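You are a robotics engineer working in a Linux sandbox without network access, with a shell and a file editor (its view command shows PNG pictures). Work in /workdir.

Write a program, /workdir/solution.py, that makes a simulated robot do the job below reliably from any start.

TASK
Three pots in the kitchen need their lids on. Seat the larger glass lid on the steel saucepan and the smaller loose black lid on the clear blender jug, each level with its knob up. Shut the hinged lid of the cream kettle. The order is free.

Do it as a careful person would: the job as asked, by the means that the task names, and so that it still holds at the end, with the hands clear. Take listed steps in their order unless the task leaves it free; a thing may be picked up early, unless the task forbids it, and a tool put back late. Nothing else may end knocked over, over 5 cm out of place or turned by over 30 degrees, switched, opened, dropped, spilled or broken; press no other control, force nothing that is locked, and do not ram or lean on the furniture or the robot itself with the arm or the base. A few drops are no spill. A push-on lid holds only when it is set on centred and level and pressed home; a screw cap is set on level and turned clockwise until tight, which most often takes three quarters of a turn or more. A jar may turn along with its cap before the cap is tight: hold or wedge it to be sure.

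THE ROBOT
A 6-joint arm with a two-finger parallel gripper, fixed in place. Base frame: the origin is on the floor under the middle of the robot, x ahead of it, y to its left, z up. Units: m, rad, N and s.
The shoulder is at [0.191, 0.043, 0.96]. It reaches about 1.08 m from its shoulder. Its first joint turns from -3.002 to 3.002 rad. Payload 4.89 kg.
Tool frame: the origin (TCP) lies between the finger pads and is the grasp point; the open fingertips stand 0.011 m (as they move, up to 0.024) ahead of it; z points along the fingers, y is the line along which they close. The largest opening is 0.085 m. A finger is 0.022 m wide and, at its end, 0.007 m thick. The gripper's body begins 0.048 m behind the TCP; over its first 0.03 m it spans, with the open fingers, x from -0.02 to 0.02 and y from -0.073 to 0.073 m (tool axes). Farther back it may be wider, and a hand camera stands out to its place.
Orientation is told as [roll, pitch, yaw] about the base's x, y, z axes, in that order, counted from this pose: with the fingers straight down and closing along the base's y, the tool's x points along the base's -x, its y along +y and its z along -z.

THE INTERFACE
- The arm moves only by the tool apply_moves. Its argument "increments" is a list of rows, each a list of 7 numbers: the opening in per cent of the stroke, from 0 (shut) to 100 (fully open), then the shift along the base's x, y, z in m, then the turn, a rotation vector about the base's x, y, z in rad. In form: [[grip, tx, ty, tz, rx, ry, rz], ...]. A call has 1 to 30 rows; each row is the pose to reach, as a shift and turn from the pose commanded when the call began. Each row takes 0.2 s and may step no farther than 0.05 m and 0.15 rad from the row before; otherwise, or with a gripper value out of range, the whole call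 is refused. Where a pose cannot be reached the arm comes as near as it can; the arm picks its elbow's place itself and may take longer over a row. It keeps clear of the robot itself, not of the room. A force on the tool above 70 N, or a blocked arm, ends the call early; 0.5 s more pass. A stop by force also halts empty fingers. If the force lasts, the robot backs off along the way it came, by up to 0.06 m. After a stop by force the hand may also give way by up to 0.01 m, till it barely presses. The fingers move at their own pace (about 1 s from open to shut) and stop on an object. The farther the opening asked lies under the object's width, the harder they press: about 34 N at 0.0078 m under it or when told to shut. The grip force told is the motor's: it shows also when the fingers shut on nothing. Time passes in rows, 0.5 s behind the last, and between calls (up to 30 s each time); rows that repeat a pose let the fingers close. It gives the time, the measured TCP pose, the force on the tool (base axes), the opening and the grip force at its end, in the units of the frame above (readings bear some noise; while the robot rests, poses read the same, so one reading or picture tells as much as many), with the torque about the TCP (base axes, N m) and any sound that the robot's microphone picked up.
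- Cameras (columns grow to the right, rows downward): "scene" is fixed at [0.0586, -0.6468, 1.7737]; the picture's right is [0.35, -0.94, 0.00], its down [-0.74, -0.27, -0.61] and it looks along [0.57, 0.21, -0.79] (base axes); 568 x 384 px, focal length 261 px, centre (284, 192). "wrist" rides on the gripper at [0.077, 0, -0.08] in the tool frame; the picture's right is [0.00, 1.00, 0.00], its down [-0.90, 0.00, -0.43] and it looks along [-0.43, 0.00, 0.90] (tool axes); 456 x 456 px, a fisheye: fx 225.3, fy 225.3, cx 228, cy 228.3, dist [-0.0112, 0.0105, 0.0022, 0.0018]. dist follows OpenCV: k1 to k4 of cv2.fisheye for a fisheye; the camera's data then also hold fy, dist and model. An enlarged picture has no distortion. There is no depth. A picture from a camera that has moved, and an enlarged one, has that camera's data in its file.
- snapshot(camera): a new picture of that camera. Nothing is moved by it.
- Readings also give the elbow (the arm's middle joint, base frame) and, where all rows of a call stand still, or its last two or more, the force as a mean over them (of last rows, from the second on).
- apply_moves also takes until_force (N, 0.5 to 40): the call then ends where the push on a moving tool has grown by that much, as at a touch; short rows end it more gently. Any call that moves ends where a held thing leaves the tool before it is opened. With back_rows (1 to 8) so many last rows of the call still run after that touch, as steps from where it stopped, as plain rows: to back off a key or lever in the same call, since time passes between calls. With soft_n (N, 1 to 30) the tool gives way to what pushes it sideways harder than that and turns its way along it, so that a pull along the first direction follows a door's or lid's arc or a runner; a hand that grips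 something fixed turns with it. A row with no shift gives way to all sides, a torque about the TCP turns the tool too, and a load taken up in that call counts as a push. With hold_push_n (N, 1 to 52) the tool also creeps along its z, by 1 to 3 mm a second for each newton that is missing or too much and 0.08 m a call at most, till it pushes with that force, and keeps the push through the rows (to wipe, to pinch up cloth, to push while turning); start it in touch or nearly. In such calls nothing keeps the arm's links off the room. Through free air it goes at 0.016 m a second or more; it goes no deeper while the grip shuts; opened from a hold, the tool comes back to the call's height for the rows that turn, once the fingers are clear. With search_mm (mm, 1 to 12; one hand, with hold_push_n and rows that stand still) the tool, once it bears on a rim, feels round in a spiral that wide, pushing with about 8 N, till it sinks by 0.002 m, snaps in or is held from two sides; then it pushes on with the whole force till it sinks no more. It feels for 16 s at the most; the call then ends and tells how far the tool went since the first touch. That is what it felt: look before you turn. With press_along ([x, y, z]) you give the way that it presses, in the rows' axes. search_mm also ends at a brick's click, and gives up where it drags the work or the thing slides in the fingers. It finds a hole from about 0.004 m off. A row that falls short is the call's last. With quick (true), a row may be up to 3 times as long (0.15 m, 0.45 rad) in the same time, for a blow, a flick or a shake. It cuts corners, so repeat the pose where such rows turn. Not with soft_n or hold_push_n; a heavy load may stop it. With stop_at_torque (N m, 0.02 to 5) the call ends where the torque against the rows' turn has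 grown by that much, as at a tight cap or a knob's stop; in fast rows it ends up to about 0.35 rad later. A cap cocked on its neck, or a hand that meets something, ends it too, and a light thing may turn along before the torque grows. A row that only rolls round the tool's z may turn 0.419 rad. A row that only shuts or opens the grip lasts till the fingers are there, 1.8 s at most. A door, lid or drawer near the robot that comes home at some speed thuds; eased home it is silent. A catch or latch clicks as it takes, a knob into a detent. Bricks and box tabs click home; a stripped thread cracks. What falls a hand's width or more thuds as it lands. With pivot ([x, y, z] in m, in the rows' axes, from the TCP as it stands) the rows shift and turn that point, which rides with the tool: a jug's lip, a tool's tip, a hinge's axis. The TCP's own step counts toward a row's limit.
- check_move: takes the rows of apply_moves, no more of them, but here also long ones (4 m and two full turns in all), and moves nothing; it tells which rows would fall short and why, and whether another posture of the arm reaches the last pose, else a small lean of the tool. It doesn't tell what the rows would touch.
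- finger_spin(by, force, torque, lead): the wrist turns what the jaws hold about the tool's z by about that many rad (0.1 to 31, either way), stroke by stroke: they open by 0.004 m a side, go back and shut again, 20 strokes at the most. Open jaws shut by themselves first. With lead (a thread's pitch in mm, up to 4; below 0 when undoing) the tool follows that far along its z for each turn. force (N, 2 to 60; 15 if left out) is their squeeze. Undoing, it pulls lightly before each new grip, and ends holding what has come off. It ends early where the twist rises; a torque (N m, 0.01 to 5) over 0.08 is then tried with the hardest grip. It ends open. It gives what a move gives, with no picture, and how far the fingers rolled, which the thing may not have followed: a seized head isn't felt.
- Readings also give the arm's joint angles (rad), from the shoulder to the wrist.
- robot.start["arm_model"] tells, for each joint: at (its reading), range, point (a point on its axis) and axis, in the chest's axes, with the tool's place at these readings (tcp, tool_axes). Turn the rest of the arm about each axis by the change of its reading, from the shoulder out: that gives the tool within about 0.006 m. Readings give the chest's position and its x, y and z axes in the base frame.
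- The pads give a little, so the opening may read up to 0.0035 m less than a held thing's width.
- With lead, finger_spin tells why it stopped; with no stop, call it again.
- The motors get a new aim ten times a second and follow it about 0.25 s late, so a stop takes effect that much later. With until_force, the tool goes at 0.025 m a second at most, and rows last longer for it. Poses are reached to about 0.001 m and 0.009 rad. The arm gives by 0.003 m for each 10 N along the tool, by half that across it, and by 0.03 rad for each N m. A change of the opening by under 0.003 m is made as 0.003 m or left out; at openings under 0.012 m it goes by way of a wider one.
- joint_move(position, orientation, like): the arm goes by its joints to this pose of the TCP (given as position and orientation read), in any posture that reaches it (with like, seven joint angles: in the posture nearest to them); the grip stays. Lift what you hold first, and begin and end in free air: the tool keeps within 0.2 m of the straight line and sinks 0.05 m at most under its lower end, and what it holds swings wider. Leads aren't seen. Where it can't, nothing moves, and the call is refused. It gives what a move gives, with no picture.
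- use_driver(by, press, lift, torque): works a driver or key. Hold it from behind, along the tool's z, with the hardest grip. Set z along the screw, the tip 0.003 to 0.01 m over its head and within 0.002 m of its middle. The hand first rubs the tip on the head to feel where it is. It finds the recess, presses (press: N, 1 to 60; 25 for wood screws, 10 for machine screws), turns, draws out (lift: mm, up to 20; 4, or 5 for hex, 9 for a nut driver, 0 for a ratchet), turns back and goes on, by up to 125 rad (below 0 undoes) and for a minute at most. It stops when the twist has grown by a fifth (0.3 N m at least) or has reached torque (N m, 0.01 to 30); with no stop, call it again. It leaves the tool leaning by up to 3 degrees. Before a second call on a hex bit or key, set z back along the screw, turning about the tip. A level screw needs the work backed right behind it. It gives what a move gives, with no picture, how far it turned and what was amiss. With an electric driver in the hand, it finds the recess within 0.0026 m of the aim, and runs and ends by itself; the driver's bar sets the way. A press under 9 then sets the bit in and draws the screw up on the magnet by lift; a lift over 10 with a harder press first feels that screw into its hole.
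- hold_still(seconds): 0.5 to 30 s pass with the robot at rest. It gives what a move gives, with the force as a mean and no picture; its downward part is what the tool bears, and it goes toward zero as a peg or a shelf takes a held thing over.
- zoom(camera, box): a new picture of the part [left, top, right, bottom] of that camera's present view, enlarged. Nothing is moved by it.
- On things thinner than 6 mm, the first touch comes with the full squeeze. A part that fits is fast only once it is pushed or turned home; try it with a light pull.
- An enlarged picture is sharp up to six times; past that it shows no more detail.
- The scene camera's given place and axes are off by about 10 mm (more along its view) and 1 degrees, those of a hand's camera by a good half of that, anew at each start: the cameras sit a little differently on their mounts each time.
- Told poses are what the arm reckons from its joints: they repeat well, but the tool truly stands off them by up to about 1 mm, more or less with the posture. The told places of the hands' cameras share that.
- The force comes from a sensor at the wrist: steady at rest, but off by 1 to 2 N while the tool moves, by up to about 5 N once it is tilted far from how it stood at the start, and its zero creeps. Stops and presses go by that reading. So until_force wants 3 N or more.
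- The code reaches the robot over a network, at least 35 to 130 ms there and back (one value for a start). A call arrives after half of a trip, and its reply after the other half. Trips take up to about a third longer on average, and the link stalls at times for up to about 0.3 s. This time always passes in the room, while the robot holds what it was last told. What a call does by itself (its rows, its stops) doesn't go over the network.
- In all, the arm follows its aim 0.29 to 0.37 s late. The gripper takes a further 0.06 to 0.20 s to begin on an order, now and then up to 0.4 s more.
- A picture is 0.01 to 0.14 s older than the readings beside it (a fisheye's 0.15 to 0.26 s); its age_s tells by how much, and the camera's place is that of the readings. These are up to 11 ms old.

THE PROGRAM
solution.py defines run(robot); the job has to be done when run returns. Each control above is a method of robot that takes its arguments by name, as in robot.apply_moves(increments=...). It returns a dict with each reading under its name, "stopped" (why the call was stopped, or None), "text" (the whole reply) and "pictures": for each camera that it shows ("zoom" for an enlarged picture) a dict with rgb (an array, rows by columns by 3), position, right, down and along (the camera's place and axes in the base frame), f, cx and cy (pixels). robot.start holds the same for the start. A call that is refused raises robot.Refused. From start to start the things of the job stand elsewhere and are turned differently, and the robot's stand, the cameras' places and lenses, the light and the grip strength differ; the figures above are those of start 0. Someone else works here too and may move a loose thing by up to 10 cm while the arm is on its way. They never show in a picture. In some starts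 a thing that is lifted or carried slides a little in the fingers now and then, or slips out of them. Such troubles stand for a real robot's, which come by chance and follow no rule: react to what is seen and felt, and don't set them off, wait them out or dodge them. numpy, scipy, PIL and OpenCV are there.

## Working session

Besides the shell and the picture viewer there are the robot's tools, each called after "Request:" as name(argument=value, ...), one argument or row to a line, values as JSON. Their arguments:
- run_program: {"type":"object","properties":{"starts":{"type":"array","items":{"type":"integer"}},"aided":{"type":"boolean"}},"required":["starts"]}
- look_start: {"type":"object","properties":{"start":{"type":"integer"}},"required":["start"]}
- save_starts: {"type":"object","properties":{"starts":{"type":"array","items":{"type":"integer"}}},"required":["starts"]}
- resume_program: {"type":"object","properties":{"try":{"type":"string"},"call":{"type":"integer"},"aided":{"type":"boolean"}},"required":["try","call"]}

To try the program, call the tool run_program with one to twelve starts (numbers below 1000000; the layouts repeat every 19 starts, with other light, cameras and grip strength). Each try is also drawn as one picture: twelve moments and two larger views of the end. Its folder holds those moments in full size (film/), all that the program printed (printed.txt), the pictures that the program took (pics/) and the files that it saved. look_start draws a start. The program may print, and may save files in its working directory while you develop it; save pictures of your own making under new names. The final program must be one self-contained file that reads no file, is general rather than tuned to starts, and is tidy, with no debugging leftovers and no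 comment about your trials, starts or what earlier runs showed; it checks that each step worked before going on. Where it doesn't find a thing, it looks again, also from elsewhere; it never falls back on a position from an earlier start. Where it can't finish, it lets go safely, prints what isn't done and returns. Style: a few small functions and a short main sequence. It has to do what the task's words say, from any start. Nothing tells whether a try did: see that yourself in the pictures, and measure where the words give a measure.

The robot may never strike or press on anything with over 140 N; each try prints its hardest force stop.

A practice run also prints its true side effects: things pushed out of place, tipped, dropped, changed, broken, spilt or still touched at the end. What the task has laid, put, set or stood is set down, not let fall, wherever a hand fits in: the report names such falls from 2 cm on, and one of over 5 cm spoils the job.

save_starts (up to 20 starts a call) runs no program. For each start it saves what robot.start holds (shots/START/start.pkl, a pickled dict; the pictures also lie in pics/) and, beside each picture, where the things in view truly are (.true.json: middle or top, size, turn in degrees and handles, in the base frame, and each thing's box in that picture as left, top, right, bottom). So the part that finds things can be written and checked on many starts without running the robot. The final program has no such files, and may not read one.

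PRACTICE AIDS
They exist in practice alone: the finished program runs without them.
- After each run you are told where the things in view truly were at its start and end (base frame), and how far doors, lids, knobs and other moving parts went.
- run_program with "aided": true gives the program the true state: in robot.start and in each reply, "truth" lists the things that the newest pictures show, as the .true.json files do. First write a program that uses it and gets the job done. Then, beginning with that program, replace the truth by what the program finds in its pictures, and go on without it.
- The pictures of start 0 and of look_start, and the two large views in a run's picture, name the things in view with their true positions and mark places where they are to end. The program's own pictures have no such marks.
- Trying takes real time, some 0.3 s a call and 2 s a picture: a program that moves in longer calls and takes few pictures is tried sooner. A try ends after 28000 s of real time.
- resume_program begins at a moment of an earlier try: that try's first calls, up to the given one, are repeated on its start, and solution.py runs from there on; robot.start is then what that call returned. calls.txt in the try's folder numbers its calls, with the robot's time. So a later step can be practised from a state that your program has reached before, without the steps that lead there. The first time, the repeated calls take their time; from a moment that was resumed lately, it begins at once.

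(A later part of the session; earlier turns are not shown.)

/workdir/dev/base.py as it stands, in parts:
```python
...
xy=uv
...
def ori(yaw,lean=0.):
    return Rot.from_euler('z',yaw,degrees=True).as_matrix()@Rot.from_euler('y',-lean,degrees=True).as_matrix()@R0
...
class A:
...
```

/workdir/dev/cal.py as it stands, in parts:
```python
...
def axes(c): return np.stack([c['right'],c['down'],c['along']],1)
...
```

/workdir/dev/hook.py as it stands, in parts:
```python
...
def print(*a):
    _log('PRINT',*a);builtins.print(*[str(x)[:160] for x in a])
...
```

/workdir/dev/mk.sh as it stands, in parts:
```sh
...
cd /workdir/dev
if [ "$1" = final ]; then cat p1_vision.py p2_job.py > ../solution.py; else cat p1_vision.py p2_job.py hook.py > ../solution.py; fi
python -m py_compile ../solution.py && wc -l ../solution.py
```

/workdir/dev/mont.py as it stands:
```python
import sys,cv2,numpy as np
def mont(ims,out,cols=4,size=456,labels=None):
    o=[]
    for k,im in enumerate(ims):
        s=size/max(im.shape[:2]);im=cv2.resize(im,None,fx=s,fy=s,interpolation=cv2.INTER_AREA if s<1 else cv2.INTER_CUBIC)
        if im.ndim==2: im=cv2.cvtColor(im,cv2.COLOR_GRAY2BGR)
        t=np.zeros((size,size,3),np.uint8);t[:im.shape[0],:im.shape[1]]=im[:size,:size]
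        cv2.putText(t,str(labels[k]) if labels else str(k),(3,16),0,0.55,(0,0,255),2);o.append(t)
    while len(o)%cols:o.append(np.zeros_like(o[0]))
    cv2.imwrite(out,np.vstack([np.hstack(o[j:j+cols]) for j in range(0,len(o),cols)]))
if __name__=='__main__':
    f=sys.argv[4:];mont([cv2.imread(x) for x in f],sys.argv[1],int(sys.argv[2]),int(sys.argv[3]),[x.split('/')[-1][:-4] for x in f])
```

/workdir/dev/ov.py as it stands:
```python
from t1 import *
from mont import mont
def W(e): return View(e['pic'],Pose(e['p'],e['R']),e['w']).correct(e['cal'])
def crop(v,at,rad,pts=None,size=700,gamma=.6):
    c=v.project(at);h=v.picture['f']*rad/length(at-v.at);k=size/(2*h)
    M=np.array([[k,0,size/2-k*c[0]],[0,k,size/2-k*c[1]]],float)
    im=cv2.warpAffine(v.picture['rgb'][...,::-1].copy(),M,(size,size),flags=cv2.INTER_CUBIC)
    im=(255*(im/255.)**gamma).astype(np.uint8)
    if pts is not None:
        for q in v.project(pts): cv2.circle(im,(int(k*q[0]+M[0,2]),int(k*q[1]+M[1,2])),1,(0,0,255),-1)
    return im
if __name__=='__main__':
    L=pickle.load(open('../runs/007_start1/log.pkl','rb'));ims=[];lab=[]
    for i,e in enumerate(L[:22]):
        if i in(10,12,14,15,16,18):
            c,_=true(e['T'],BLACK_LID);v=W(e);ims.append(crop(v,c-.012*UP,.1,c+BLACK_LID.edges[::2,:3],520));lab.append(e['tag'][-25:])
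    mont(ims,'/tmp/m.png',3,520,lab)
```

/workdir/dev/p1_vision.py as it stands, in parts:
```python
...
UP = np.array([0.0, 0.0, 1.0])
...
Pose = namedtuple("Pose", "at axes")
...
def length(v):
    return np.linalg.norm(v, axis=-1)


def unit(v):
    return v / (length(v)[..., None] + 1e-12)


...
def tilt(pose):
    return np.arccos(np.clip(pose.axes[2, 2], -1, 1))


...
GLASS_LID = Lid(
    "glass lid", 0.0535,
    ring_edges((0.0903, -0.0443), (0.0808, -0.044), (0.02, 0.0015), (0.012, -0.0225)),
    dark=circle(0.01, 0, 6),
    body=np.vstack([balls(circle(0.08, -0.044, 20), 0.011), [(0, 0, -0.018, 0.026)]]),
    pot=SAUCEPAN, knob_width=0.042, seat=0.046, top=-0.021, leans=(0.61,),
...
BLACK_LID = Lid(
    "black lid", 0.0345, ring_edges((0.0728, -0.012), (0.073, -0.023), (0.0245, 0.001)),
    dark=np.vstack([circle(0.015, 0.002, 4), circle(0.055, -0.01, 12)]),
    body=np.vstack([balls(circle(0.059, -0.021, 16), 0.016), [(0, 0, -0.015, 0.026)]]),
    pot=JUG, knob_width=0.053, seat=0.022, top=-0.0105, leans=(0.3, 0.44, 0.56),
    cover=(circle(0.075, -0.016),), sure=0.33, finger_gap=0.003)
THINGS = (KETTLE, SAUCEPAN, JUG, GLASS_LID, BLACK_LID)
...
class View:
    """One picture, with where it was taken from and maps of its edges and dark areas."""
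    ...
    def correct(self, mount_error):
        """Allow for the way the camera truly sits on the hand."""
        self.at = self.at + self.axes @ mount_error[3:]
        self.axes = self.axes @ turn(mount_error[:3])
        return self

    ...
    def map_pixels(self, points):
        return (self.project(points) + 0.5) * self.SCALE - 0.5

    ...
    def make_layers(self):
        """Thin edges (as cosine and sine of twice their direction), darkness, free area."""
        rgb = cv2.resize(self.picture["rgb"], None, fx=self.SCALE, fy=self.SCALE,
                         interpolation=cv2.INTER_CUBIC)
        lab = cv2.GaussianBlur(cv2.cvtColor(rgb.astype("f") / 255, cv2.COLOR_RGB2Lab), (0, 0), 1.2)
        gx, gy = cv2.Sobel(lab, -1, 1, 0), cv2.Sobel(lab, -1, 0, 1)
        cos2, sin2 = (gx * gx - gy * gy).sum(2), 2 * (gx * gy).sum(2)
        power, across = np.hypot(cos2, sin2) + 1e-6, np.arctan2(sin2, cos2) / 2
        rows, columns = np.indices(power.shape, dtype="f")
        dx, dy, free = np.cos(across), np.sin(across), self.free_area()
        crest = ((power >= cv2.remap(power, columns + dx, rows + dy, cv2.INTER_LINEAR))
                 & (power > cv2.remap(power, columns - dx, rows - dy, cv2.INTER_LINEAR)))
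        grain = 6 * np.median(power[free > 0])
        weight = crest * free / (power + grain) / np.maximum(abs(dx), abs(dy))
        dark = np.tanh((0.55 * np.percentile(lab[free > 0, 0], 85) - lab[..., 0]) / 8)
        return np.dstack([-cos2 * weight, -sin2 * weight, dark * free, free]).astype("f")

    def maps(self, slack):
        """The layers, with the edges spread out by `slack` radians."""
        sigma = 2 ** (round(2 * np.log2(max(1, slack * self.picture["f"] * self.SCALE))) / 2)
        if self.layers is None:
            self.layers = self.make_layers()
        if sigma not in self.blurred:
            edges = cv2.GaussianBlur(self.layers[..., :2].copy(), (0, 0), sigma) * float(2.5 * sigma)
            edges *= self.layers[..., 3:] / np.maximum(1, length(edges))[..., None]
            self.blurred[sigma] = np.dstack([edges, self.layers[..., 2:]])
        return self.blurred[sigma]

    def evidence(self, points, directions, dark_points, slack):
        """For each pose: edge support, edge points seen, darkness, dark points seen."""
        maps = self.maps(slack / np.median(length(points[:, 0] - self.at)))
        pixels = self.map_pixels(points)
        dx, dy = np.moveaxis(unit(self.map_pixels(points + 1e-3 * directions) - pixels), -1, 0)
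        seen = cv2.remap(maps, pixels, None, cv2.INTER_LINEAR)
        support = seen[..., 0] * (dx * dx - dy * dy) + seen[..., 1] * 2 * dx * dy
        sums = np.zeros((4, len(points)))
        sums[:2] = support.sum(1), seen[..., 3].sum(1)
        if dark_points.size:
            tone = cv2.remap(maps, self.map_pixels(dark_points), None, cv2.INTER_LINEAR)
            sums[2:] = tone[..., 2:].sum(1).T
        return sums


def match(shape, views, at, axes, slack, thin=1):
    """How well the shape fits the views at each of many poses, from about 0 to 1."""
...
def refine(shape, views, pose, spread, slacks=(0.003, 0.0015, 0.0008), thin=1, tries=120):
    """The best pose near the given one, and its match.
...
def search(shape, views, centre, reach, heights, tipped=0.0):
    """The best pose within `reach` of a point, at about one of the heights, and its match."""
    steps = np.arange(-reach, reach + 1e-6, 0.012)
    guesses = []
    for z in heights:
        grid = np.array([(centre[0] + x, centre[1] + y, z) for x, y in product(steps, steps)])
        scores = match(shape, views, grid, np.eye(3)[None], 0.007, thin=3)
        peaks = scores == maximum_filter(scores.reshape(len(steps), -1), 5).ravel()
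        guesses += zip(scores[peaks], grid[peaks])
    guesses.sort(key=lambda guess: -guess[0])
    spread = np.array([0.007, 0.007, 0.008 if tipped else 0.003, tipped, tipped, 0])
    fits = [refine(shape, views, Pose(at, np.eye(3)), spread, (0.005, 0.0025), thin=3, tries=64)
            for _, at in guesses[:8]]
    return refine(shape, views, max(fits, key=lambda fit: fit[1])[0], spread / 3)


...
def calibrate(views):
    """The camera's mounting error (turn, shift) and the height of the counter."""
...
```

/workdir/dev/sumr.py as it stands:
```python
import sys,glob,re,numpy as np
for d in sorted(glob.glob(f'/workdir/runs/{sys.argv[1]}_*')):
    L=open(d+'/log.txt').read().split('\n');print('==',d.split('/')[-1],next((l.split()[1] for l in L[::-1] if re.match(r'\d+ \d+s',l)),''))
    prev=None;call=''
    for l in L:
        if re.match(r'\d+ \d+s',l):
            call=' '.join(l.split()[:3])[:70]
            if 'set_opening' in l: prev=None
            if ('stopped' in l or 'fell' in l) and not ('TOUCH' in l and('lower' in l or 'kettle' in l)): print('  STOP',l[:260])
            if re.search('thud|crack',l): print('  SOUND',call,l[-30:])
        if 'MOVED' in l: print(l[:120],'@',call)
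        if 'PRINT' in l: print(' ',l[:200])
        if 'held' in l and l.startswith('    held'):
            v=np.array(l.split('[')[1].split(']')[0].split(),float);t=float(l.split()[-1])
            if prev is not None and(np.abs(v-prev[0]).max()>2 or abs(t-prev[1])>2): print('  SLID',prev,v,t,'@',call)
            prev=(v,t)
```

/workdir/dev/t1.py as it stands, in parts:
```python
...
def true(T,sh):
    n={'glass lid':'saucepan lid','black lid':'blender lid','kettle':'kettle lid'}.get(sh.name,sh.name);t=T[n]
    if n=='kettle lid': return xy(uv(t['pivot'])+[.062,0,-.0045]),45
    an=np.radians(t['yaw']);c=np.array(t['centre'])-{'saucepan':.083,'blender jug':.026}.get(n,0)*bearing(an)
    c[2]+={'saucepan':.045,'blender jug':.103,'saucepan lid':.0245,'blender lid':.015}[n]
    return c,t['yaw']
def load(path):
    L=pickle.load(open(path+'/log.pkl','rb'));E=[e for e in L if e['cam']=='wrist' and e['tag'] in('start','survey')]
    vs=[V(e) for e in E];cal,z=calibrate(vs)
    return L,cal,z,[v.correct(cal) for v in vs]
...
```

```bash
cd /workdir; python dev/sumr.py 008 | cut -c1-210; tail -5 runs/008_start29/printed.txt; tail -4 runs/008_start29/log.txt | cut -c1-200; grep -h "blender jug [12]" runs/008_start{23,34}/log.txt | head -24
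```

```text
== 008_start23 308s
  SLID (array([ -0.4,  -1. , -30.6]), 0.0) [ -0.4  -2.1 -32.8] 1.0 @ 45 79s put_lid_on>lift>carry
  PRINT Could not put the black lid on the blender jug yet: the blender jug is not to be seen under the lid.
  SOUND 73 124s set_opening .5, 2.1, -0.8] w 0.0853   thud
  MOVED blender lid [0.5063 0.4978 1.15  ] [0.531  0.4929 0.969 ] tilt 65 @ 73 124s set_opening
  PRINT Could not put the black lid on the blender jug yet: the arm fell short.
  PRINT Could not put the black lid on the blender jug yet: the arm fell short.
  PRINT Could not put the black lid on the blender jug yet: the arm fell short.
  PRINT Not done: put the black lid on the blender jug.
  STOP 155 252s put_lid_on>lift>carry [0.0812 0.5322 1.1281] F [-1.2, 1.5, -1.0] w 0.0169  stopped in row 5: the held thing left the tool thud
  SOUND 155 252s put_lid_on>lift>carry  held thing left the tool thud
  MOVED saucepan lid [0.0813 0.531  0.982 ] [0.0792 0.5247 0.929 ] tilt 0 @ 155 252s put_lid_on>lift>carry
  PRINT Could not put the glass lid on the saucepan yet: stopped in row 5: the held thing left the tool; the commanded pose is now the measured one.
  SLID (array([  0.1,  -0.5, -31.7]), 0.0) [  1.9  -1.8 -38.3] 5.0 @ 179 288s put_lid_on>bring_over_pot>carry
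  SLID (array([  1.9,  -1.8, -38.3]), 5.0) [  3.3  -2.1 -39.8] 9.0 @ 180 290s put_lid_on>bring_over_pot>carry
  SLID (array([  3.3,  -2.1, -39.8]), 9.0) [ -3.3  -2.1 -39.8] 0.0 @ 182 293s put_lid_on>bring_over_pot>carry
== 008_start27 163s
  SLID (array([ -0.6,  -0.6, -31.5]), 0.0) [  0.3  -1.8 -35.8] 1.0 @ 82 141s put_lid_on>lift>carry
  SLID (array([  0.3,  -1.8, -35.8]), 1.0) [  2.4  -2.  -40.7] 6.0 @ 84 146s put_lid_on>bring_over_pot>carry
  SLID (array([  2.4,  -2. , -40.7]), 6.0) [ -2.8  -2.5 -40.6] 1.0 @ 86 149s put_lid_on>bring_over_pot>carry
  MOVED saucepan lid [0.3281 0.7849 1.086 ] [0.3288 0.7898 1.08  ] tilt 0 @ 90 156s put_lid_on>set_opening
== 008_start29 13s
== 008_start30 169s
  MOVED saucepan lid [0.0474 0.5636 0.929 ] [-0.0028  0.5558  0.929 ] tilt 0 @ 71 124s put_lid_on>take
== 008_start31 199s
  STOP 80 138s put_lid_on>lift>carry [0.1093 0.4525 1.0133] F [-1.8, -0.9, 0.3] w 0.0308  stopped in row 4: the held thing left the tool 
  MOVED saucepan lid [0.1089 0.454  0.936 ] [0.1082 0.4533 0.929 ] tilt 0 @ 80 138s put_lid_on>lift>carry
  PRINT Could not put the glass lid on the saucepan yet: stopped in row 4: the held thing left the tool; the commanded pose is now the measured one.
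  SLID (array([  0. ,  -1.3, -31.4]), 0.0) [ -1.2  -1.6 -35. ] 3.0 @ 104 176s put_lid_on>lift>carry
== 008_start32 165s
== 008_start33 160s
== 008_start34 359s
  STOP 39 74s put_lid_on>take>feel [0.3786 0.5005 0.9555] F [-0.4, -0.7, 2.1] w 0.0776 {'until_force': 5} stopped in row 13: TOUCH 
  MOVED blender lid [0.3797 0.4999 0.919 ] [0.4087 0.4907 0.919 ] tilt 0 @ 39 74s put_lid_on>take>feel
  SLID (array([  0.1,   0.5, -31.2]), 0.0) [  0.6  -0.6 -35.1] 1.0 @ 56 100s put_lid_on>bring_over_pot>carry
  PRINT Could not put the black lid on the blender jug yet: the blender jug is not to be seen under the lid.
  SOUND 80 137s set_opening 1.0, -0.2, 0.0] w 0.085   thud
  MOVED blender lid [0.5841 0.478  1.151 ] [0.5827 0.454  0.919 ] tilt 0 @ 80 137s set_opening
  SLID (array([ -0.1,   1. , -31.1]), 0.0) [  2.8   4.7 -38.6] 0.0 @ 100 165s put_lid_on>lift>carry
  STOP 101 166s put_lid_on>lift>carry [0.5427 0.4504 1.0029] F [1.2, -0.8, -0.3] w 0.0261  stopped in row 3: the held thing left the tool 
  MOVED blender lid [0.5452 0.4547 0.92  ] [0.5523 0.4533 0.919 ] tilt 0 @ 101 166s put_lid_on>lift>carry
  PRINT Could not put the black lid on the blender jug yet: stopped in row 3: the held thing left the tool; the commanded pose is now the measured one.
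  PRINT Could not put the black lid on the blender jug yet: the blender jug is not to be seen under the lid.
  SOUND 151 240s set_opening .0, -1.1, -0.3] w 0.085   thud
  MOVED blender lid [0.5834 0.4589 1.154 ] [0.5699 0.4582 0.974 ] tilt 90 @ 151 240s set_opening
  PRINT Could not put the black lid on the blender jug yet: the arm fell short.
  PRINT Not done: put the black lid on the blender jug.
  STOP 193 304s put_lid_on>lift>carry [0.0911 0.5384 1.1326] F [1.3, -1.2, 0.0] w 0.0  stopped in row 5: the held thing left the tool thud
  SOUND 193 304s put_lid_on>lift>carry  held thing left the tool thud
  MOVED saucepan lid [0.0912 0.5367 0.981 ] [0.0849 0.5317 0.929 ] tilt 0 @ 193 304s put_lid_on>lift>carry
  PRINT Could not put the glass lid on the saucepan yet: stopped in row 5: the held thing left the tool; the commanded pose is now the measured one.
  SLID (array([  0.2,  -0.6, -33.5]), 0.0) [  0.2  -0.4 -40.4] 0.0 @ 213 333s put_lid_on>lift>carry
  SLID (array([  0.1,  -0.1, -40.1]), 0.0) [ -0.3  -0.3 -44.5] 1.0 @ 218 342s put_lid_on>bring_over_pot>carry
6 8s look_around [0.2612 0.4497 1.2701] F [-0.6, -0.5, 0.0] w 0.0852   
8 10s look_around [0.4702 0.3041 1.2706] F [-1.5, -0.9, -0.6] w 0.0852   
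10 13s look_around [0.3125 0.4152 1.2705] F [-1.4, 0.0, -0.6] w 0.0852   
    search kettle 6 [0.0891 0.7478 1.1092] err [ 0.3 -0.3 -1.3] tilt 0.0 score 0.43
    search blender jug 2 [0.6375 0.5051 1.1069] err [ 0.8 -0.8  0.9] tilt 0.0 score 0.58
    refine blender jug 1 [0.6378 0.5039 1.1075] err [ 1.  -2.   1.5] tilt 0.0 score 0.30
    search blender jug 2 [0.6373 0.5043 1.1071] err [ 0.5 -1.6  1.1] tilt 0.0 score 0.43
    refine blender jug 1 [0.6331 0.4982 1.1213] err [-3.6 -7.8 15.3] tilt 0.0 score 0.30
    search blender jug 2 [0.6374 0.5044 1.1067] err [ 0.6 -1.6  0.7] tilt 0.0 score 0.43
    refine blender jug 1 [0.638  0.4999 1.1068] err [ 1.3 -6.   0.8] tilt 0.0 score 0.28
    search blender jug 2 [0.6378 0.5042 1.1067] err [ 1.1 -1.7  0.7] tilt 0.0 score 0.43
    refine blender jug 1 [0.6377 0.4999 1.1084] err [ 0.9 -6.   2.4] tilt 0.0 score 0.30
    search blender jug 2 [0.6376 0.5043 1.1068] err [ 0.8 -1.6  0.8] tilt 0.0 score 0.43
    search blender jug 2 [0.6377 0.5051 1.1068] err [ 0.9 -0.8  0.8] tilt 0.0 score 0.57
    search blender jug 2 [0.637  0.5052 1.1069] err [ 0.2 -0.8  0.9] tilt 0.0 score 0.57
    search blender jug 2 [0.6376 0.5056 1.1067] err [ 0.8 -0.3  0.7] tilt 0.0 score 0.57
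    search blender jug 2 [0.7135 0.4756 1.1082] err [ 0.5 -2.1  2.2] tilt 0.0 score 0.63
    refine blender jug 1 [0.7138 0.4675 1.106 ] err [  0.8 -10.2   0. ] tilt 0.0 score 0.41
    search blender jug 2 [0.7125 0.4754 1.1083] err [-0.5 -2.3  2.3] tilt 0.0 score 0.48
    refine blender jug 1 [0.7175 0.4684 1.1079] err [ 4.5 -9.3  1.9] tilt 0.0 score 0.40
    search blender jug 2 [0.7123 0.4756 1.108 ] err [-0.7 -2.1  2. ] tilt 0.0 score 0.48
    refine blender jug 1 [0.7139 0.4683 1.1076] err [ 0.9 -9.3  1.6] tilt 0.0 score 0.43
    search blender jug 2 [0.7141 0.4772 1.107 ] err [ 1.1 -0.5  1. ] tilt 0.0 score 0.49
    refine blender jug 1 [0.7198 0.47   1.1061] err [ 6.8 -7.7  0.1] tilt 0.0 score 0.39
    search blender jug 2 [0.7123 0.4754 1.1083] err [-0.7 -2.3  2.3] tilt 0.0 score 0.50
    search blender jug 2 [0.7137 0.4766 1.1071] err [ 0.  -0.4  1.1] tilt 0.0 score 0.62
    search blender jug 2 [0.7133 0.4763 1.1074] err [-0.4 -0.7  1.4] tilt 0.0 score 0.63
    refine blender jug 1 [0.7044 0.4703 1.1005] err [-9.3 -6.7 -5.5] tilt 0.0 score 0.43
```

```bash
cd /workdir; ls -la runs/008_start29 runs/008_start29/pics; cat runs/008_start29/printed.txt; cat runs/008_start29/calls.txt | tail -3; free -m; nproc; cat /sys/fs/cgroup/memory.max /sys/fs/cgroup/memory.peak /sys/fs/cgroup/memory.events 2>/dev/null; dmesg 2>/dev/null | tail
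```

```text
runs/008_start29:
total 1104
drwxr-xr-x  4 agent agent    4096 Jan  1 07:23 .
drwxr-xr-x 22 agent agent    4096 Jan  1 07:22 ..
-rw-r--r--  1 agent agent     208 Jan  1  1970 calls.txt
drwxr-xr-x  2 agent agent    4096 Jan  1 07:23 film
-rw-r--r--  1 agent agent 1062705 Jan  1  1970 film.png
-rw-r--r--  1 agent agent     452 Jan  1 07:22 log.txt
drwxr-xr-x  2 agent agent    4096 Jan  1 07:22 pics
-rw-r--r--  1 agent agent       0 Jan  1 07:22 printed.txt
-rw-r--r--  1 agent agent   39222 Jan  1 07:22 solution.py

runs/008_start29/pics:
total 2564
drwxr-xr-x 2 agent agent   4096 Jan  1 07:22 .
drwxr-xr-x 4 agent agent   4096 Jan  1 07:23 ..
-rw-r--r-- 1 agent agent    198 Jan  1  1970 000_scene.json
-rw-r--r-- 1 agent agent 328828 Jan  1  1970 000_scene.png
-rw-r--r-- 1 agent agent    272 Jan  1  1970 000_wrist.json
-rw-r--r-- 1 agent agent 326669 Jan  1  1970 000_wrist.png
-rw-r--r-- 1 agent agent    269 Jan  1  1970 001_wrist.json
-rw-r--r-- 1 agent agent 323760 Jan  1  1970 001_wrist.png
-rw-r--r-- 1 agent agent    276 Jan  1  1970 003_wrist.json
-rw-r--r-- 1 agent agent 320135 Jan  1  1970 003_wrist.png
-rw-r--r-- 1 agent agent    273 Jan  1  1970 006_wrist.json
-rw-r--r-- 1 agent agent 314649 Jan  1  1970 006_wrist.png
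-rw-r--r-- 1 agent agent    275 Jan  1  1970 008_wrist.json
-rw-r--r-- 1 agent agent 313369 Jan  1  1970 008_wrist.png
-rw-r--r-- 1 agent agent    274 Jan  1  1970 011_wrist.json
-rw-r--r-- 1 agent agent 316778 Jan  1  1970 011_wrist.png
-rw-r--r-- 1 agent agent    276 Jan  1  1970 013_wrist.json
-rw-r--r-- 1 agent agent 321541 Jan  1  1970 013_wrist.png
9 10.5 s snapshot
10 13.0 s apply_moves
11 13.1 s snapshot
               total        used        free      shared  buff/cache   available
Mem:            3984         344        3402          13         457        3640
Swap:              0           0           0
2
```

```bash
cd /workdir/dev; cat > t7.py <<'E'
from ov import *
import resource
def rss(t): print(t,resource.getrusage(0).ru_maxrss//1024,'MB',round(time.time()-t0,1))
t0=time.time();rss('import')
L=pickle.load(open('../runs/008_start27/log.pkl','rb'))[:6];rss('load')
vs=[View(e['pic'],Pose(e['p'],e['R']),e['w']) for e in L];cal,z=calibrate(vs);rss('cal');[v.correct(cal) for v in vs]
for sh in THINGS:
    p,s=search(sh,vs,(.6,0),.72,[z+sh.height]);rss(f'{sh.name} {s:.2f} {(uv(p.at-true(L[-1]["T"],sh)[0])*1e3).round(1)}')
print([sorted(np.round(list(v.blurred),1).tolist()) for v in vs])
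E
python t7.py
```

```text
import 90 MB 0.0
load 109 MB 0.0
cal 157 MB 1.1
kettle 0.40 [-0.5 -0.1 -2. ] 721 MB 4.7
saucepan 0.35 [ 1.2  1.  -1.9] 771 MB 5.5
blender jug 0.42 [ 0.8  0.4 -0.4] 771 MB 6.1
glass lid 0.52 [ 0.3  0.1 -1.6] 785 MB 7.2
black lid 0.43 [-0.2  0.2 -0.4] 785 MB 8.1
[[1.0, 1.4, 2.0, 2.8, 4.0, 5.7], [1.0, 1.4, 2.0, 2.8, 4.0, 5.7, 8.0], [1.0, 1.4, 2.0, 2.8, 4.0, 5.7, 8.0], [1.0, 1.4, 2.0, 2.8, 4.0, 5.7, 8.0], [1.0, 1.4, 2.0, 2.8, 4.0, 5.7], [1.0, 1.4, 2.0, 2.8, 4.0, 5.7, 8.0]]
```

```bash
cd /workdir/dev; python - <<'E'
s=open('p1_vision.py').read()
s=s.replace('''dark * free, free]).astype("f")''','''dark * free, free]).astype(np.float16)''')
s=s.replace('''        """The layers, with the edges spread out by `slack` radians."""''','''        """The layers as bytes, with the edges spread out by `slack` radians."""''')
s=s.replace('''            edges = cv2.GaussianBlur(self.layers[..., :2].copy(), (0, 0), sigma) * float(2.5 * sigma)
            edges *= self.layers[..., 3:] / np.maximum(1, length(edges))[..., None]
            self.blurred[sigma] = np.dstack([edges, self.layers[..., 2:]])
        return self.blurred[sigma]
''','''            layers = self.layers.astype("f")
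            edges = cv2.GaussianBlur(layers[..., :2].copy(), (0, 0), sigma) * float(2.5 * sigma)
            layers[..., :2] = edges * layers[..., 3:] / np.maximum(1, length(edges))[..., None]
            self.blurred[sigma] = np.uint8(128.5 + 127 * layers)
        return self.blurred[sigma]
''')
s=s.replace('''        pixels = self.map_pixels(points)
        dx, dy''','''
        def read(pixels):
            levels = cv2.remap(maps, pixels, None, cv2.INTER_LINEAR, borderValue=(128,) * 4)
            return (levels.astype("f") - 128) / 127

        pixels = self.map_pixels(points)
        dx, dy''')
s=s.replace("seen = cv2.remap(maps, pixels, None, cv2.INTER_LINEAR)\n","seen = read(pixels)\n")
s=s.replace('''            tone = cv2.remap(maps, self.map_pixels(dark_points), None, cv2.INTER_LINEAR)
            sums[2:] = tone[..., 2:].sum(1).T''','''            sums[2:] = read(self.map_pixels(dark_points))[..., 2:].sum(1).T''')
s=s.replace('''        grid = np.array([(centre[0] + x, centre[1] + y, z) for x, y in product(steps, steps)])
        scores = match(shape, views, grid, np.eye(3)[None], 0.007, thin=3)
        peaks = scores == maximum_filter(scores.reshape(len(steps), -1), 5).ravel()
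''','''        grid = np.array([[(centre[0] + x, centre[1] + y, z) for y in steps] for x in steps])
        scores = np.array([match(shape, views, row, np.eye(3)[None], 0.007, thin=3) for row in grid])
        peaks = scores == maximum_filter(scores, 5)
''')
open('p1_vision.py','w').write(s)
E
python t7.py
```

```text
import 90 MB 0.0
load 109 MB 0.0
cal 149 MB 1.3
kettle 0.40 [-0.5 -0.1 -2. ] 342 MB 5.0
saucepan 0.35 [ 1.2  0.9 -1.9] 342 MB 5.7
blender jug 0.42 [ 0.8  0.3 -0.3] 342 MB 6.4
glass lid 0.52 [ 0.2  0.1 -1.5] 342 MB 7.3
black lid 0.43 [-0.2  0.2 -0.4] 342 MB 8.2
[[1.0, 1.4, 2.0, 2.8, 4.0, 5.7, 8.0], [1.0, 1.4, 2.0, 2.8, 4.0, 5.7, 8.0, 11.3], [1.0, 1.4, 2.0, 2.8, 4.0, 5.7, 8.0, 11.3], [1.0, 1.4, 2.0, 2.8, 4.0, 5.7, 8.0], [1.0, 1.4, 2.0, 2.8, 4.0, 5.7, 8.0], [1.0, 1.4, 2.0, 2.8, 4.0, 5.7, 8.0]]
```

```bash
cd /workdir/dev; python - <<'E'
s=open('p1_vision.py').read()
s=s.replace('''        """The layers as bytes, with the edges spread out by `slack` radians."""''','''        """The layers as bytes, with the edges spread out by `slack` radians, and their stride."""''')
s=s.replace('''        if self.layers is None:
            self.layers = self.make_layers()
''','''        stride = max(1, int(sigma / 1.4))
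        if self.layers is None:
            self.layers = self.make_layers()
''')
s=s.replace('''np.uint8(128.5 + 127 * layers)
        return self.blurred[sigma]''','''np.uint8(128.5 + 127 * layers[::stride, ::stride])
        return self.blurred[sigma], stride''')
s=s.replace("        maps = self.maps(slack","        maps, stride = self.maps(slack").replace("cv2.remap(maps, pixels, None, cv2.INTER_LINEAR, borderValue","cv2.remap(maps, pixels / stride, None, cv2.INTER_LINEAR, borderValue")
open('p1_vision.py','w').write(s)
E
python t7.py | head -8 | tail -3; cat > t8.py <<'E'
# in-hand fits on logged runs
from ov import *
import glob
for f in sorted(glob.glob(f'../runs/{sys.argv[1]}*/log.pkl')):
    L=pickle.load(open(f,'rb'));print(f.split('/')[2]);g=None
    for e in L:
        if 'still_there' in e['tag'] and e['w']<.06:
            sh,nm=(GLASS_LID,'saucepan lid') if e['w']<.046 else (BLACK_LID,'blender lid')
            c,_=true(e['T'],sh);x=unit(np.cross(e['R'][:,1],UP));Y=np.c_[x,np.cross(UP,x),UP]
            q,s=refine(sh,[W(e)],Pose(c,Y),[.002,.002,.002,0,0,0]);e0=q.at-c;hold=Pose((q.at-e['p'])@e['R'],e['R'].T@Y);g=0;print('  ',nm,(uv(e0)*1e3).round(1))
        elif 'check' in e['tag'] and g is not None and g<2:
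            g+=1;v=W(e);p0=Pose(e['p']+e['R']@hold.at,e['R']@hold.axes);d={'saucepan lid':.0245,'blender lid':.015}[nm]
            er=lambda p:(uv(p.at-d*p.axes[:,2]-e['T'][nm]['centre']-e0)*1e3).round(1)
            q,s0=refine(sh,[v],p0,(0.0005,)*3+(0,)*3,(0.0015,0.0008))
            fits=[refine(sh,[v],p0,(0.005,0.001,0.005,0.05,0.2,0),(0.012,0.006,0.003,0.0015,0.0008)) for _ in range(4)]
            p,s=max(fits,key=lambda f:f[1])
            fits2=[refine(sh,[v],Pose(p0.at-k*UP,p0.axes),(0.002,0.001,0.002,0.07,0.07,0),(0.006,0.003,0.0015,0.0008)) for k in(0,0,.004,.004,.008,.008,.012)]
            p2,s2=max(fits2,key=lambda f:f[1])
            print('      true tilt',e['T'][nm]['tilt'],'kept',er(p0),f'{s0:.2f} | fit',er(p),f't{np.degrees(tilt(p)):.1f} {s:.2f} | fit2',er(p2),f't{np.degrees(tilt(p2)):.1f} {s2:.2f}')
E
python t8.py 008
```

```text
blender jug 0.42 [ 0.8  0.4 -0.4] 271 MB 9.2
glass lid 0.52 [ 0.3  0.1 -1.5] 271 MB 10.7
black lid 0.43 [-0.3  0.2 -0.3] 271 MB 11.7
008_start23
   blender lid [ 0.1  0.5 -0.1]
      true tilt 1 kept [-0.3  2.1  2.5] 0.57 | fit [-0.7 -0.9  0.5] t0.5 0.57 | fit2 [-0.8 -0.9  0.5] t0.6 0.58
      true tilt 1 kept [0.3 1.6 2.8] 0.56 | fit [ 0.3 -1.1  0.5] t1.2 0.57 | fit2 [ 0.1 -1.4  0.8] t0.8 0.57
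   saucepan lid [ 0.5 -0.1  0.7]
   saucepan lid [0.5 0.6 0.6]
      true tilt 9 kept [-3.   1.1  7.9] 0.21 | fit [ 0.4 -0.2 -0.9] t9.4 0.56 | fit2 [ 0.5 -0.3 -0.9] t9.2 0.56
      true tilt 0 kept [-1.   0.8  8.1] 0.09 | fit [ 0.5 -0.6 -1.1] t0.3 0.62 | fit2 [ 0.5 -0.6 -0.9] t0.3 0.62
008_start27
   blender lid [-0.3  1.4 -0. ]
      true tilt 1 kept [0.9 0.  0. ] 0.55 | fit [-0.2 -0.5 -0.1] t1.8 0.56 | fit2 [-0.1 -0.5  0.1] t1.6 0.56
      true tilt 1 kept [ 0.7 -0.6  0.6] 0.56 | fit [-0.3 -0.8  0.3] t1.1 0.57 | fit2 [-0.2 -0.9  0.7] t1.6 0.57
   saucepan lid [0.8 0.6 0.6]
      true tilt 6 kept [-2.4  1.6  9.2] 0.10 | fit [-0.2  2.6 -0.3] t5.9 0.55 | fit2 [-0.1  2.5 -0.1] t5.9 0.54
      true tilt 1 kept [-1.4  1.2  9.3] 0.13 | fit [-0.3  0.6 -0.6] t1.2 0.56 | fit2 [-0.2  0.6 -0.7] t1.2 0.56
008_start30
   blender lid [-1.4  1.  -0.4]
      true tilt 0 kept [-0.  -0.5  0.3] 0.55 | fit [ 0.3 -0.6  0.9] t1.2 0.54 | fit2 [-1.2 -0.2  1.4] t1.0 0.55
      true tilt 0 kept [-0.   0.6  0.1] 0.55 | fit [-1.1  0.9  1.2] t1.3 0.57 | fit2 [-1.   0.9  1.1] t1.2 0.57
   saucepan lid [-0.8 -0.2  1. ]
      true tilt 0 kept [-1.  -0.4  0.2] 0.57 | fit [-1.7 -0.1  0.1] t0.7 0.55 | fit2 [-1.7  2.  -1.1] t2.8 0.56
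      true tilt 0 kept [-0.   0.2 -0.3] 0.59 | fit [ 0.5  0.5 -0.9] t0.3 0.59 | fit2 [ 0.5  0.5 -0.9] t0.3 0.59
008_start31
   blender lid [-0.1  0.3 -0.1]
      true tilt 0 kept [0.7 0.  2. ] 0.55 | fit [ 0.4 -1.1 -0.4] t1.3 0.55 | fit2 [-0.4 -2.1  3. ] t7.7 0.53
      true tilt 0 kept [0.5 0.6 2.4] 0.56 | fit [ 0.  -1.9  0.6] t1.1 0.58 | fit2 [ 0.1 -1.9  0.5] t1.0 0.58
   saucepan lid [ 0.  -0.2  0.2]
   saucepan lid [-0.8 -0.3  0.2]
      true tilt 3 kept [1.6 1.5 3.3] 0.50 | fit [ 0.6  0.6 -0.1] t3.3 0.59 | fit2 [ 0.6  0.6 -0.2] t3.3 0.60
      true tilt 1 kept [1.2 0.3 3.7] 0.48 | fit [-0.1 -0.5 -0.2] t0.5 0.58 | fit2 [-0.2 -0.5 -0.3] t0.4 0.59
008_start32
   blender lid [ 1.2  0.5 -1.2]
      true tilt 0 kept [-0.3 -0.1  0.1] 0.55 | fit [-0.5 -0.2  0.6] t0.8 0.56 | fit2 [-0.7  0.1  0.4] t0.7 0.56
      true tilt 0 kept [ 1.1 -0.2  0.7] 0.56 | fit [ 0.7 -0.1  1.6] t1.5 0.58 | fit2 [ 0.6 -0.2  1.8] t1.4 0.58
   saucepan lid [ 1.8  0.5 -0. ]
      true tilt 0 kept [-0.1 -0.1 -0.7] 0.56 | fit [ 0.4 -0.1 -0.2] t0.7 0.56 | fit2 [ 0.5 -0.  -0.5] t0.8 0.56
      true tilt 0 kept [-0.   0.3 -1. ] 0.57 | fit [ 0.1  0.5 -1. ] t0.5 0.57 | fit2 [ 0.2  0.4 -0.8] t0.7 0.58
008_start33
   blender lid [ 1.9 -0.4 -0.2]
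      true tilt 1 kept [-0.1 -0.5  0.5] 0.57 | fit [-0.3 -0.2  0.7] t1.3 0.58 | fit2 [-0.2 -0.2  0.9] t1.1 0.58
      true tilt 1 kept [-0.3 -0.7  0.8] 0.58 | fit [-0.6 -0.2  1.3] t1.1 0.59 | fit2 [-0.5 -0.3  1.4] t1.3 0.59
   saucepan lid [2.  0.  0.3]
      true tilt 0 kept [ 0.1 -0.8  0.1] 0.63 | fit [-0.3  0.9 -0.4] t1.8 0.61 | fit2 [ 0.   1.1 -0.2] t1.6 0.61
      true tilt 0 kept [ 0.4 -1.5 -0. ] 0.62 | fit [ 0.5 -1.3 -0.3] t0.5 0.61 | fit2 [ 0.2  0.5 -1.3] t2.8 0.62
008_start34
   blender lid [-0.2  0.1  0.4]
      true tilt 1 kept [-0.8  0.   4.2] 0.54 | fit [-1.3 -1.1  1.3] t1.5 0.56 | fit2 [-1.3 -1.2  1.3] t1.6 0.56
      true tilt 1 kept [-0.5  0.9  4.3] 0.55 | fit [-0.7 -1.2 -0. ] t2.5 0.58 | fit2 [-0.  -1.2  0.4] t1.8 0.58
   blender lid [-0.3 -0.9  0.8]
   blender lid [-0.   0.4  0.8]
      true tilt 0 kept [-0.2 -0.4  0.4] 0.56 | fit [-0.5 -0.6 -0.1] t0.7 0.56 | fit2 [-0.5 -0.6 -0.2] t0.8 0.56
      true tilt 0 kept [-0.  -0.1  1.1] 0.58 | fit [-0.5 -1.   0.5] t0.9 0.59 | fit2 [-0.5 -1.   0.4] t1.0 0.59
   saucepan lid [-0.4 -0.3  1.3]
   saucepan lid [-0.8 -0.6  1.6]
      true tilt 1 kept [ 0.5 -0.4 11. ] 0.30 | fit [0.5 0.4 0.2] t0.8 0.65 | fit2 [ 0.6  0.7 -0.1] t0.9 0.65
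      true tilt 0 kept [ 0.3  0.1 10.6] 0.36 | fit [ 0.6  1.2 -0.5] t0.6 0.58 | fit2 [ 0.5  1.1 -0.4] t0.5 0.58
```

```bash
cd /workdir; grep -h "search [bg]la[a-z]* lid 2" runs/008*/log.txt | awk '{$1="";print}' | sed 's/\[[^]]*\] err//' | sort | cut -c1-90 | column -c 200
```

```text
bash: column: command not found
```

```bash
cd /workdir; tail -42 runs/008_start27/log.txt | grep -v END | cut -c1-150 | head -34; grep -h "search [bg]la[a-z]* lid 2" runs/008*/log.txt | sed 's/ *search//; s/\[[^]]*\] err//' | sort | cut -c1-70 | paste - - 
```

```text
    refine glass lid 1 [0.3305 0.7868 1.141 ] err [ 1.7  1.2 -0.5] tilt 1.6 score 0.56
    refine glass lid 1 [0.33   0.7868 1.1411] err [ 1.2  1.2 -0.4] tilt 1.4 score 0.56
    refine saucepan 1 [0.3288 0.7903 1.0583] err [ 1.1  0.2 -0.7] tilt 0.0 score 0.74
88 151s put_lid_on>lower>carry [0.3316 0.7884 1.1578] F [-0.3, -0.3, -2.8] w 0.0404   
    held [ -2.8  -2.8 -39.8] tilt 1
89 154s put_lid_on>lower>feel [0.3311 0.7889 1.1258] F [0.0, -0.5, -2.7] w 0.0404 {'until_force': 4} stopped in row 9: TOUCH 
    held [ -3.   -4.  -39.8] tilt 2
90 156s put_lid_on>set_opening [0.3311 0.789  1.1259] F [-0.1, -0.2, -0.3] w 0.0664   
  MOVED saucepan lid [0.3281 0.7849 1.086 ] [0.3288 0.7898 1.08  ] tilt 0
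91 158s put_lid_on [0.3398 0.7379 1.2003] F [0.1, -0.5, -0.2] w 0.0664   
92 159s put_lid_on>set_opening [0.3398 0.738  1.2002] F [0.1, -0.4, -0.1] w 0.0853   
93 161s put_lid_on>is_seated>close_views [0.3889 0.6795 1.2355] F [-0.2, -1.1, -0.4] w 0.0853   
95 163s put_lid_on>is_seated>close_views [0.2686 0.68   1.2351] F [0.3, -1.0, -0.7] w 0.0853   
    search glass lid 2 [0.3289 0.7909 1.1044] err [ 0.   1.  -0.1] tilt 1.8 score 0.57
 black lid 2  [ 0.1  0.9 -0.7] tilt 0.0 score 0.47	 black lid 2  [ 0.2 -0.4  1.6] tilt 1.5 score 0.38
 black lid 2  [ 0.5 -0.3 -0.3] tilt 0.0 score 0.47	 black lid 2  [ 1.2  1.1 -1.8] tilt 0.0 score 0.47
 black lid 2  [ 1.3 -0.3 -0.1] tilt 0.1 score 0.48	 black lid 2  [-0.6  0.3  0.2] tilt 0.0 score 0.52
 black lid 2  [-0.7  0.3 -0.3] tilt 0.0 score 0.44	 black lid 2  [-0.8  0.6 -0.7] tilt 0.0 score 0.52
 black lid 2  [-1.1  0.6 -1.1] tilt 0.6 score 0.44	 black lid 2  [-1.8  2.5 -1.1] tilt 0.7 score 0.42
 black lid 2  [-112.9  190.4   61.9] tilt 13.9 score 0.18	 black lid 2  [-2.6  1.1  0.2] tilt 0.0 score 0.47
 black lid 2  [-206.4  120.   -27.4] tilt 14.7 score 0.15	 black lid 2  [-35.6 226.6 -77.8] tilt 0.0 score 0.09
 black lid 2  [-53.8 189.9 -30.6] tilt 0.0 score 0.09	 black lid 2  [-55.  182.4 -30. ] tilt 0.0 score 0.08
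 black lid 2  [-81.9 223.6  34.6] tilt 24.2 score 0.14	 black lid 2  [-98.4 191.2 -32.8] tilt 0.0 score 0.10
 black lid 2  [0.2 0.6 0.6] tilt 0.0 score 0.48	 black lid 2  [0.3 0.1 1. ] tilt 0.0 score 0.54
 black lid 2  [0.8 0.1 0.3] tilt 1.2 score 0.42	 black lid 2  [146.1  22.  126. ] tilt 1.5 score 0.13
 glass lid 2  [ 0.   1.  -0.1] tilt 1.8 score 0.57	 glass lid 2  [ 0.   1.3 -2.6] tilt 0.0 score 0.64
 glass lid 2  [ 0.   1.6 -2.9] tilt 0.0 score 0.67	 glass lid 2  [ 0.7  1.3 -3. ] tilt 0.0 score 0.66
 glass lid 2  [ 0.8  0.7 -1. ] tilt 1.8 score 0.58	 glass lid 2  [ 0.8  1.5 -1.9] tilt 0.0 score 0.68
 glass lid 2  [ 0.9 -0.1  0.9] tilt 1.8 score 0.59	 glass lid 2  [ 1.4  1.3 -3.1] tilt 0.0 score 0.63
 glass lid 2  [-0.2  1.9 -1.6] tilt 0.0 score 0.65	 glass lid 2  [-0.3  0.3 -1.7] tilt 0.0 score 0.64
 glass lid 2  [-0.4  0.3 -0.4] tilt 1.7 score 0.61	 glass lid 2  [-0.5  0.9 -2.8] tilt 0.0 score 0.64
 glass lid 2  [-0.9  1.7 -2.1] tilt 0.0 score 0.67	 glass lid 2  [-2.9  0.7 -0.1] tilt 2.0 score 0.60
 glass lid 2  [-3.5  1.2 -2.4] tilt 0.0 score 0.64	 glass lid 2  [0.1 0.1 1.3] tilt 0.8 score 0.61
 glass lid 2  [1.6 0.8 0.2] tilt 1.9 score 0.67	
```

```bash
cd /workdir/dev
cat > e6.py <<'E'
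def run(robot):
    a=A(robot)
    for u,v,z,lean in((.08,.44,1.03,37),(.04,.33,1.2,37),(.04,.30,1.03,37),(.04,.25,1.2,37),(1.3,.5,1.1,30)):
        R=ori(-45,lean);w=Rot.from_matrix(R@a.cR.T).as_rotvec()
        rows=[[100,*(xy([u,.45,1.25])-a.cp),*w],[100,*(xy([u,v,z])-a.cp),*w]]
        r=robot.check_move(increments=[[float(x) for x in r] for r in rows]);print(u,v,z,r)
E
cat base.py e6.py > ../solution.py
```

```text
(no output)
```

Request:
run_program(
  starts=[0],
  aided=true,
)

```text
start 0: the program ran to its end; ended at 1 s after 5 calls; force stops 0; side effects: none; picture: runs/009_start0/film.png
truly, at the start (base frame, m): saucepan lid middle [0.46, -0.31, 0.929], turned -170.0 degrees; saucepan middle [0.844, -0.231, 1.014], turned 45.0 degrees; blender lid middle [0.622, -0.085, 0.919], turned -135.0 degrees; blender jug middle [0.784, 0.088, 1.003], turned -134.0 degrees; kettle lid middle [0.589, -0.54, 1.172], turned to 82.0 degrees (shut 0.0, open 82.0)
truly, at the end (base frame, m): saucepan lid middle [0.46, -0.31, 0.929], turned -170.0 degrees; saucepan middle [0.844, -0.231, 1.014], turned 45.0 degrees; blender lid middle [0.622, -0.085, 0.919], turned -135.0 degrees; blender jug middle [0.784, 0.088, 1.003], turned -134.0 degrees; kettle lid middle [0.589, -0.54, 1.172], turned to 82.0 degrees (shut 0.0, open 82.0)
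truly, parts that move: kettle lid turns from 0 (shut) to 82 (open) degrees: 82 at the start, 82 to 82 on the way, 82 at the end
```

```bash
cd /workdir; cut -c1-700 runs/009_start0/log.txt
```

```text
0.08 0.44 1.03 {'stopped': None, 'text': 'every row is in reach', 'every row is in reach': '', 'truth': [{'name': 'saucepan lid', 'centre': [0.46, -0.31, 0.929], 'size': [0.18, 0.18, 0.058], 'yaw': -170.0, 'tilt': 0, 'foot_top_z': [0.9, 0.958], 'handles': [[0.46, -0.31, 0.952]]}, {'name': 'saucepan', 'centre': [0.844, -0.231, 1.014], 'size': [0.344, 0.178, 0.097], 'yaw': 45.0, 'tilt': 0, 'foot_top_z': [0.965, 1.062], 'handles': [[0.921, -0.154, 1.05]]}, {'name': 'blender lid', 'centre': [0.622, -0.085, 0.919], 'size': [0.148, 0.144, 0.039], 'yaw': -135.0, 'tilt': 0, 'foot_top_z': [0.9, 0.939], 'handles': [[0.622, -0.085, 0.933]]}, {'name': 'blender jug', 'centre': [0.784, 0.088, 1.003], 'siz
0.04 0.33 1.2 {'stopped': None, 'text': 'every row is in reach', 'every row is in reach': '', 'truth': [{'name': 'saucepan lid', 'centre': [0.46, -0.31, 0.929], 'size': [0.18, 0.18, 0.058], 'yaw': -170.0, 'tilt': 0, 'foot_top_z': [0.9, 0.958], 'handles': [[0.46, -0.31, 0.952]]}, {'name': 'saucepan', 'centre': [0.844, -0.231, 1.014], 'size': [0.344, 0.178, 0.097], 'yaw': 45.0, 'tilt': 0, 'foot_top_z': [0.965, 1.062], 'handles': [[0.921, -0.154, 1.05]]}, {'name': 'blender lid', 'centre': [0.622, -0.085, 0.919], 'size': [0.148, 0.144, 0.039], 'yaw': -135.0, 'tilt': 0, 'foot_top_z': [0.9, 0.939], 'handles': [[0.622, -0.085, 0.933]]}, {'name': 'blender jug', 'centre': [0.784, 0.088, 1.003], 'size
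0.04 0.3 1.03 {'stopped': None, 'text': "would fall short: row 2 (row 2: the arm can't take that pose from this posture; short by 0.038 m and 0.0 rad; no clear posture reaches the last pose from here; it does with the tool turned by [0.035, 0.227, -0.105] rad about the base axes)", 'would fall short': "row 2 (row 2: the arm can't take that pose from this posture; short by 0.038 m and 0.0 rad; no clear posture reaches the last pose from here; it does with the tool turned by [0.035, 0.227, -0.105] rad about the base axes)", 'truth': [{'name': 'saucepan lid', 'centre': [0.46, -0.31, 0.929], 'size': [0.18, 0.18, 0.058], 'yaw': -170.0, 'tilt': 0, 'foot_top_z': [0.9, 0.958], 'handles': [[0.46, -0.
0.04 0.25 1.2 {'stopped': None, 'text': "would fall short: row 2 (row 2: the arm can't take that pose from this posture; short by 0.075 m and 0.0 rad; no clear posture reaches the last pose from here; it does with the tool turned by [-0.297, 0.297, -0.314] rad about the base axes)", 'would fall short': "row 2 (row 2: the arm can't take that pose from this posture; short by 0.075 m and 0.0 rad; no clear posture reaches the last pose from here; it does with the tool turned by [-0.297, 0.297, -0.314] rad about the base axes)", 'truth': [{'name': 'saucepan lid', 'centre': [0.46, -0.31, 0.929], 'size': [0.18, 0.18, 0.058], 'yaw': -170.0, 'tilt': 0, 'foot_top_z': [0.9, 0.958], 'handles': [[0.46, -
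1.3 0.5 1.1 {'stopped': None, 'text': 'would fall short: row 1, 2 (row 1: joint 3 at its end (1 is at the shoulder); short by 0.623 m and 0.454 rad; no clear posture reaches the last pose from here)', 'would fall short': 'row 1, 2 (row 1: joint 3 at its end (1 is at the shoulder); short by 0.623 m and 0.454 rad; no clear posture reaches the last pose from here)', 'truth': [{'name': 'saucepan lid', 'centre': [0.46, -0.31, 0.929], 'size': [0.18, 0.18, 0.058], 'yaw': -170.0, 'tilt': 0, 'foot_top_z': [0.9, 0.958], 'handles': [[0.46, -0.31, 0.952]]}, {'name': 'saucepan', 'centre': [0.844, -0.231, 1.014], 'size': [0.344, 0.178, 0.097], 'yaw': 45.0, 'tilt': 0, 'foot_top_z': [0.965, 1.062], 'handles
```

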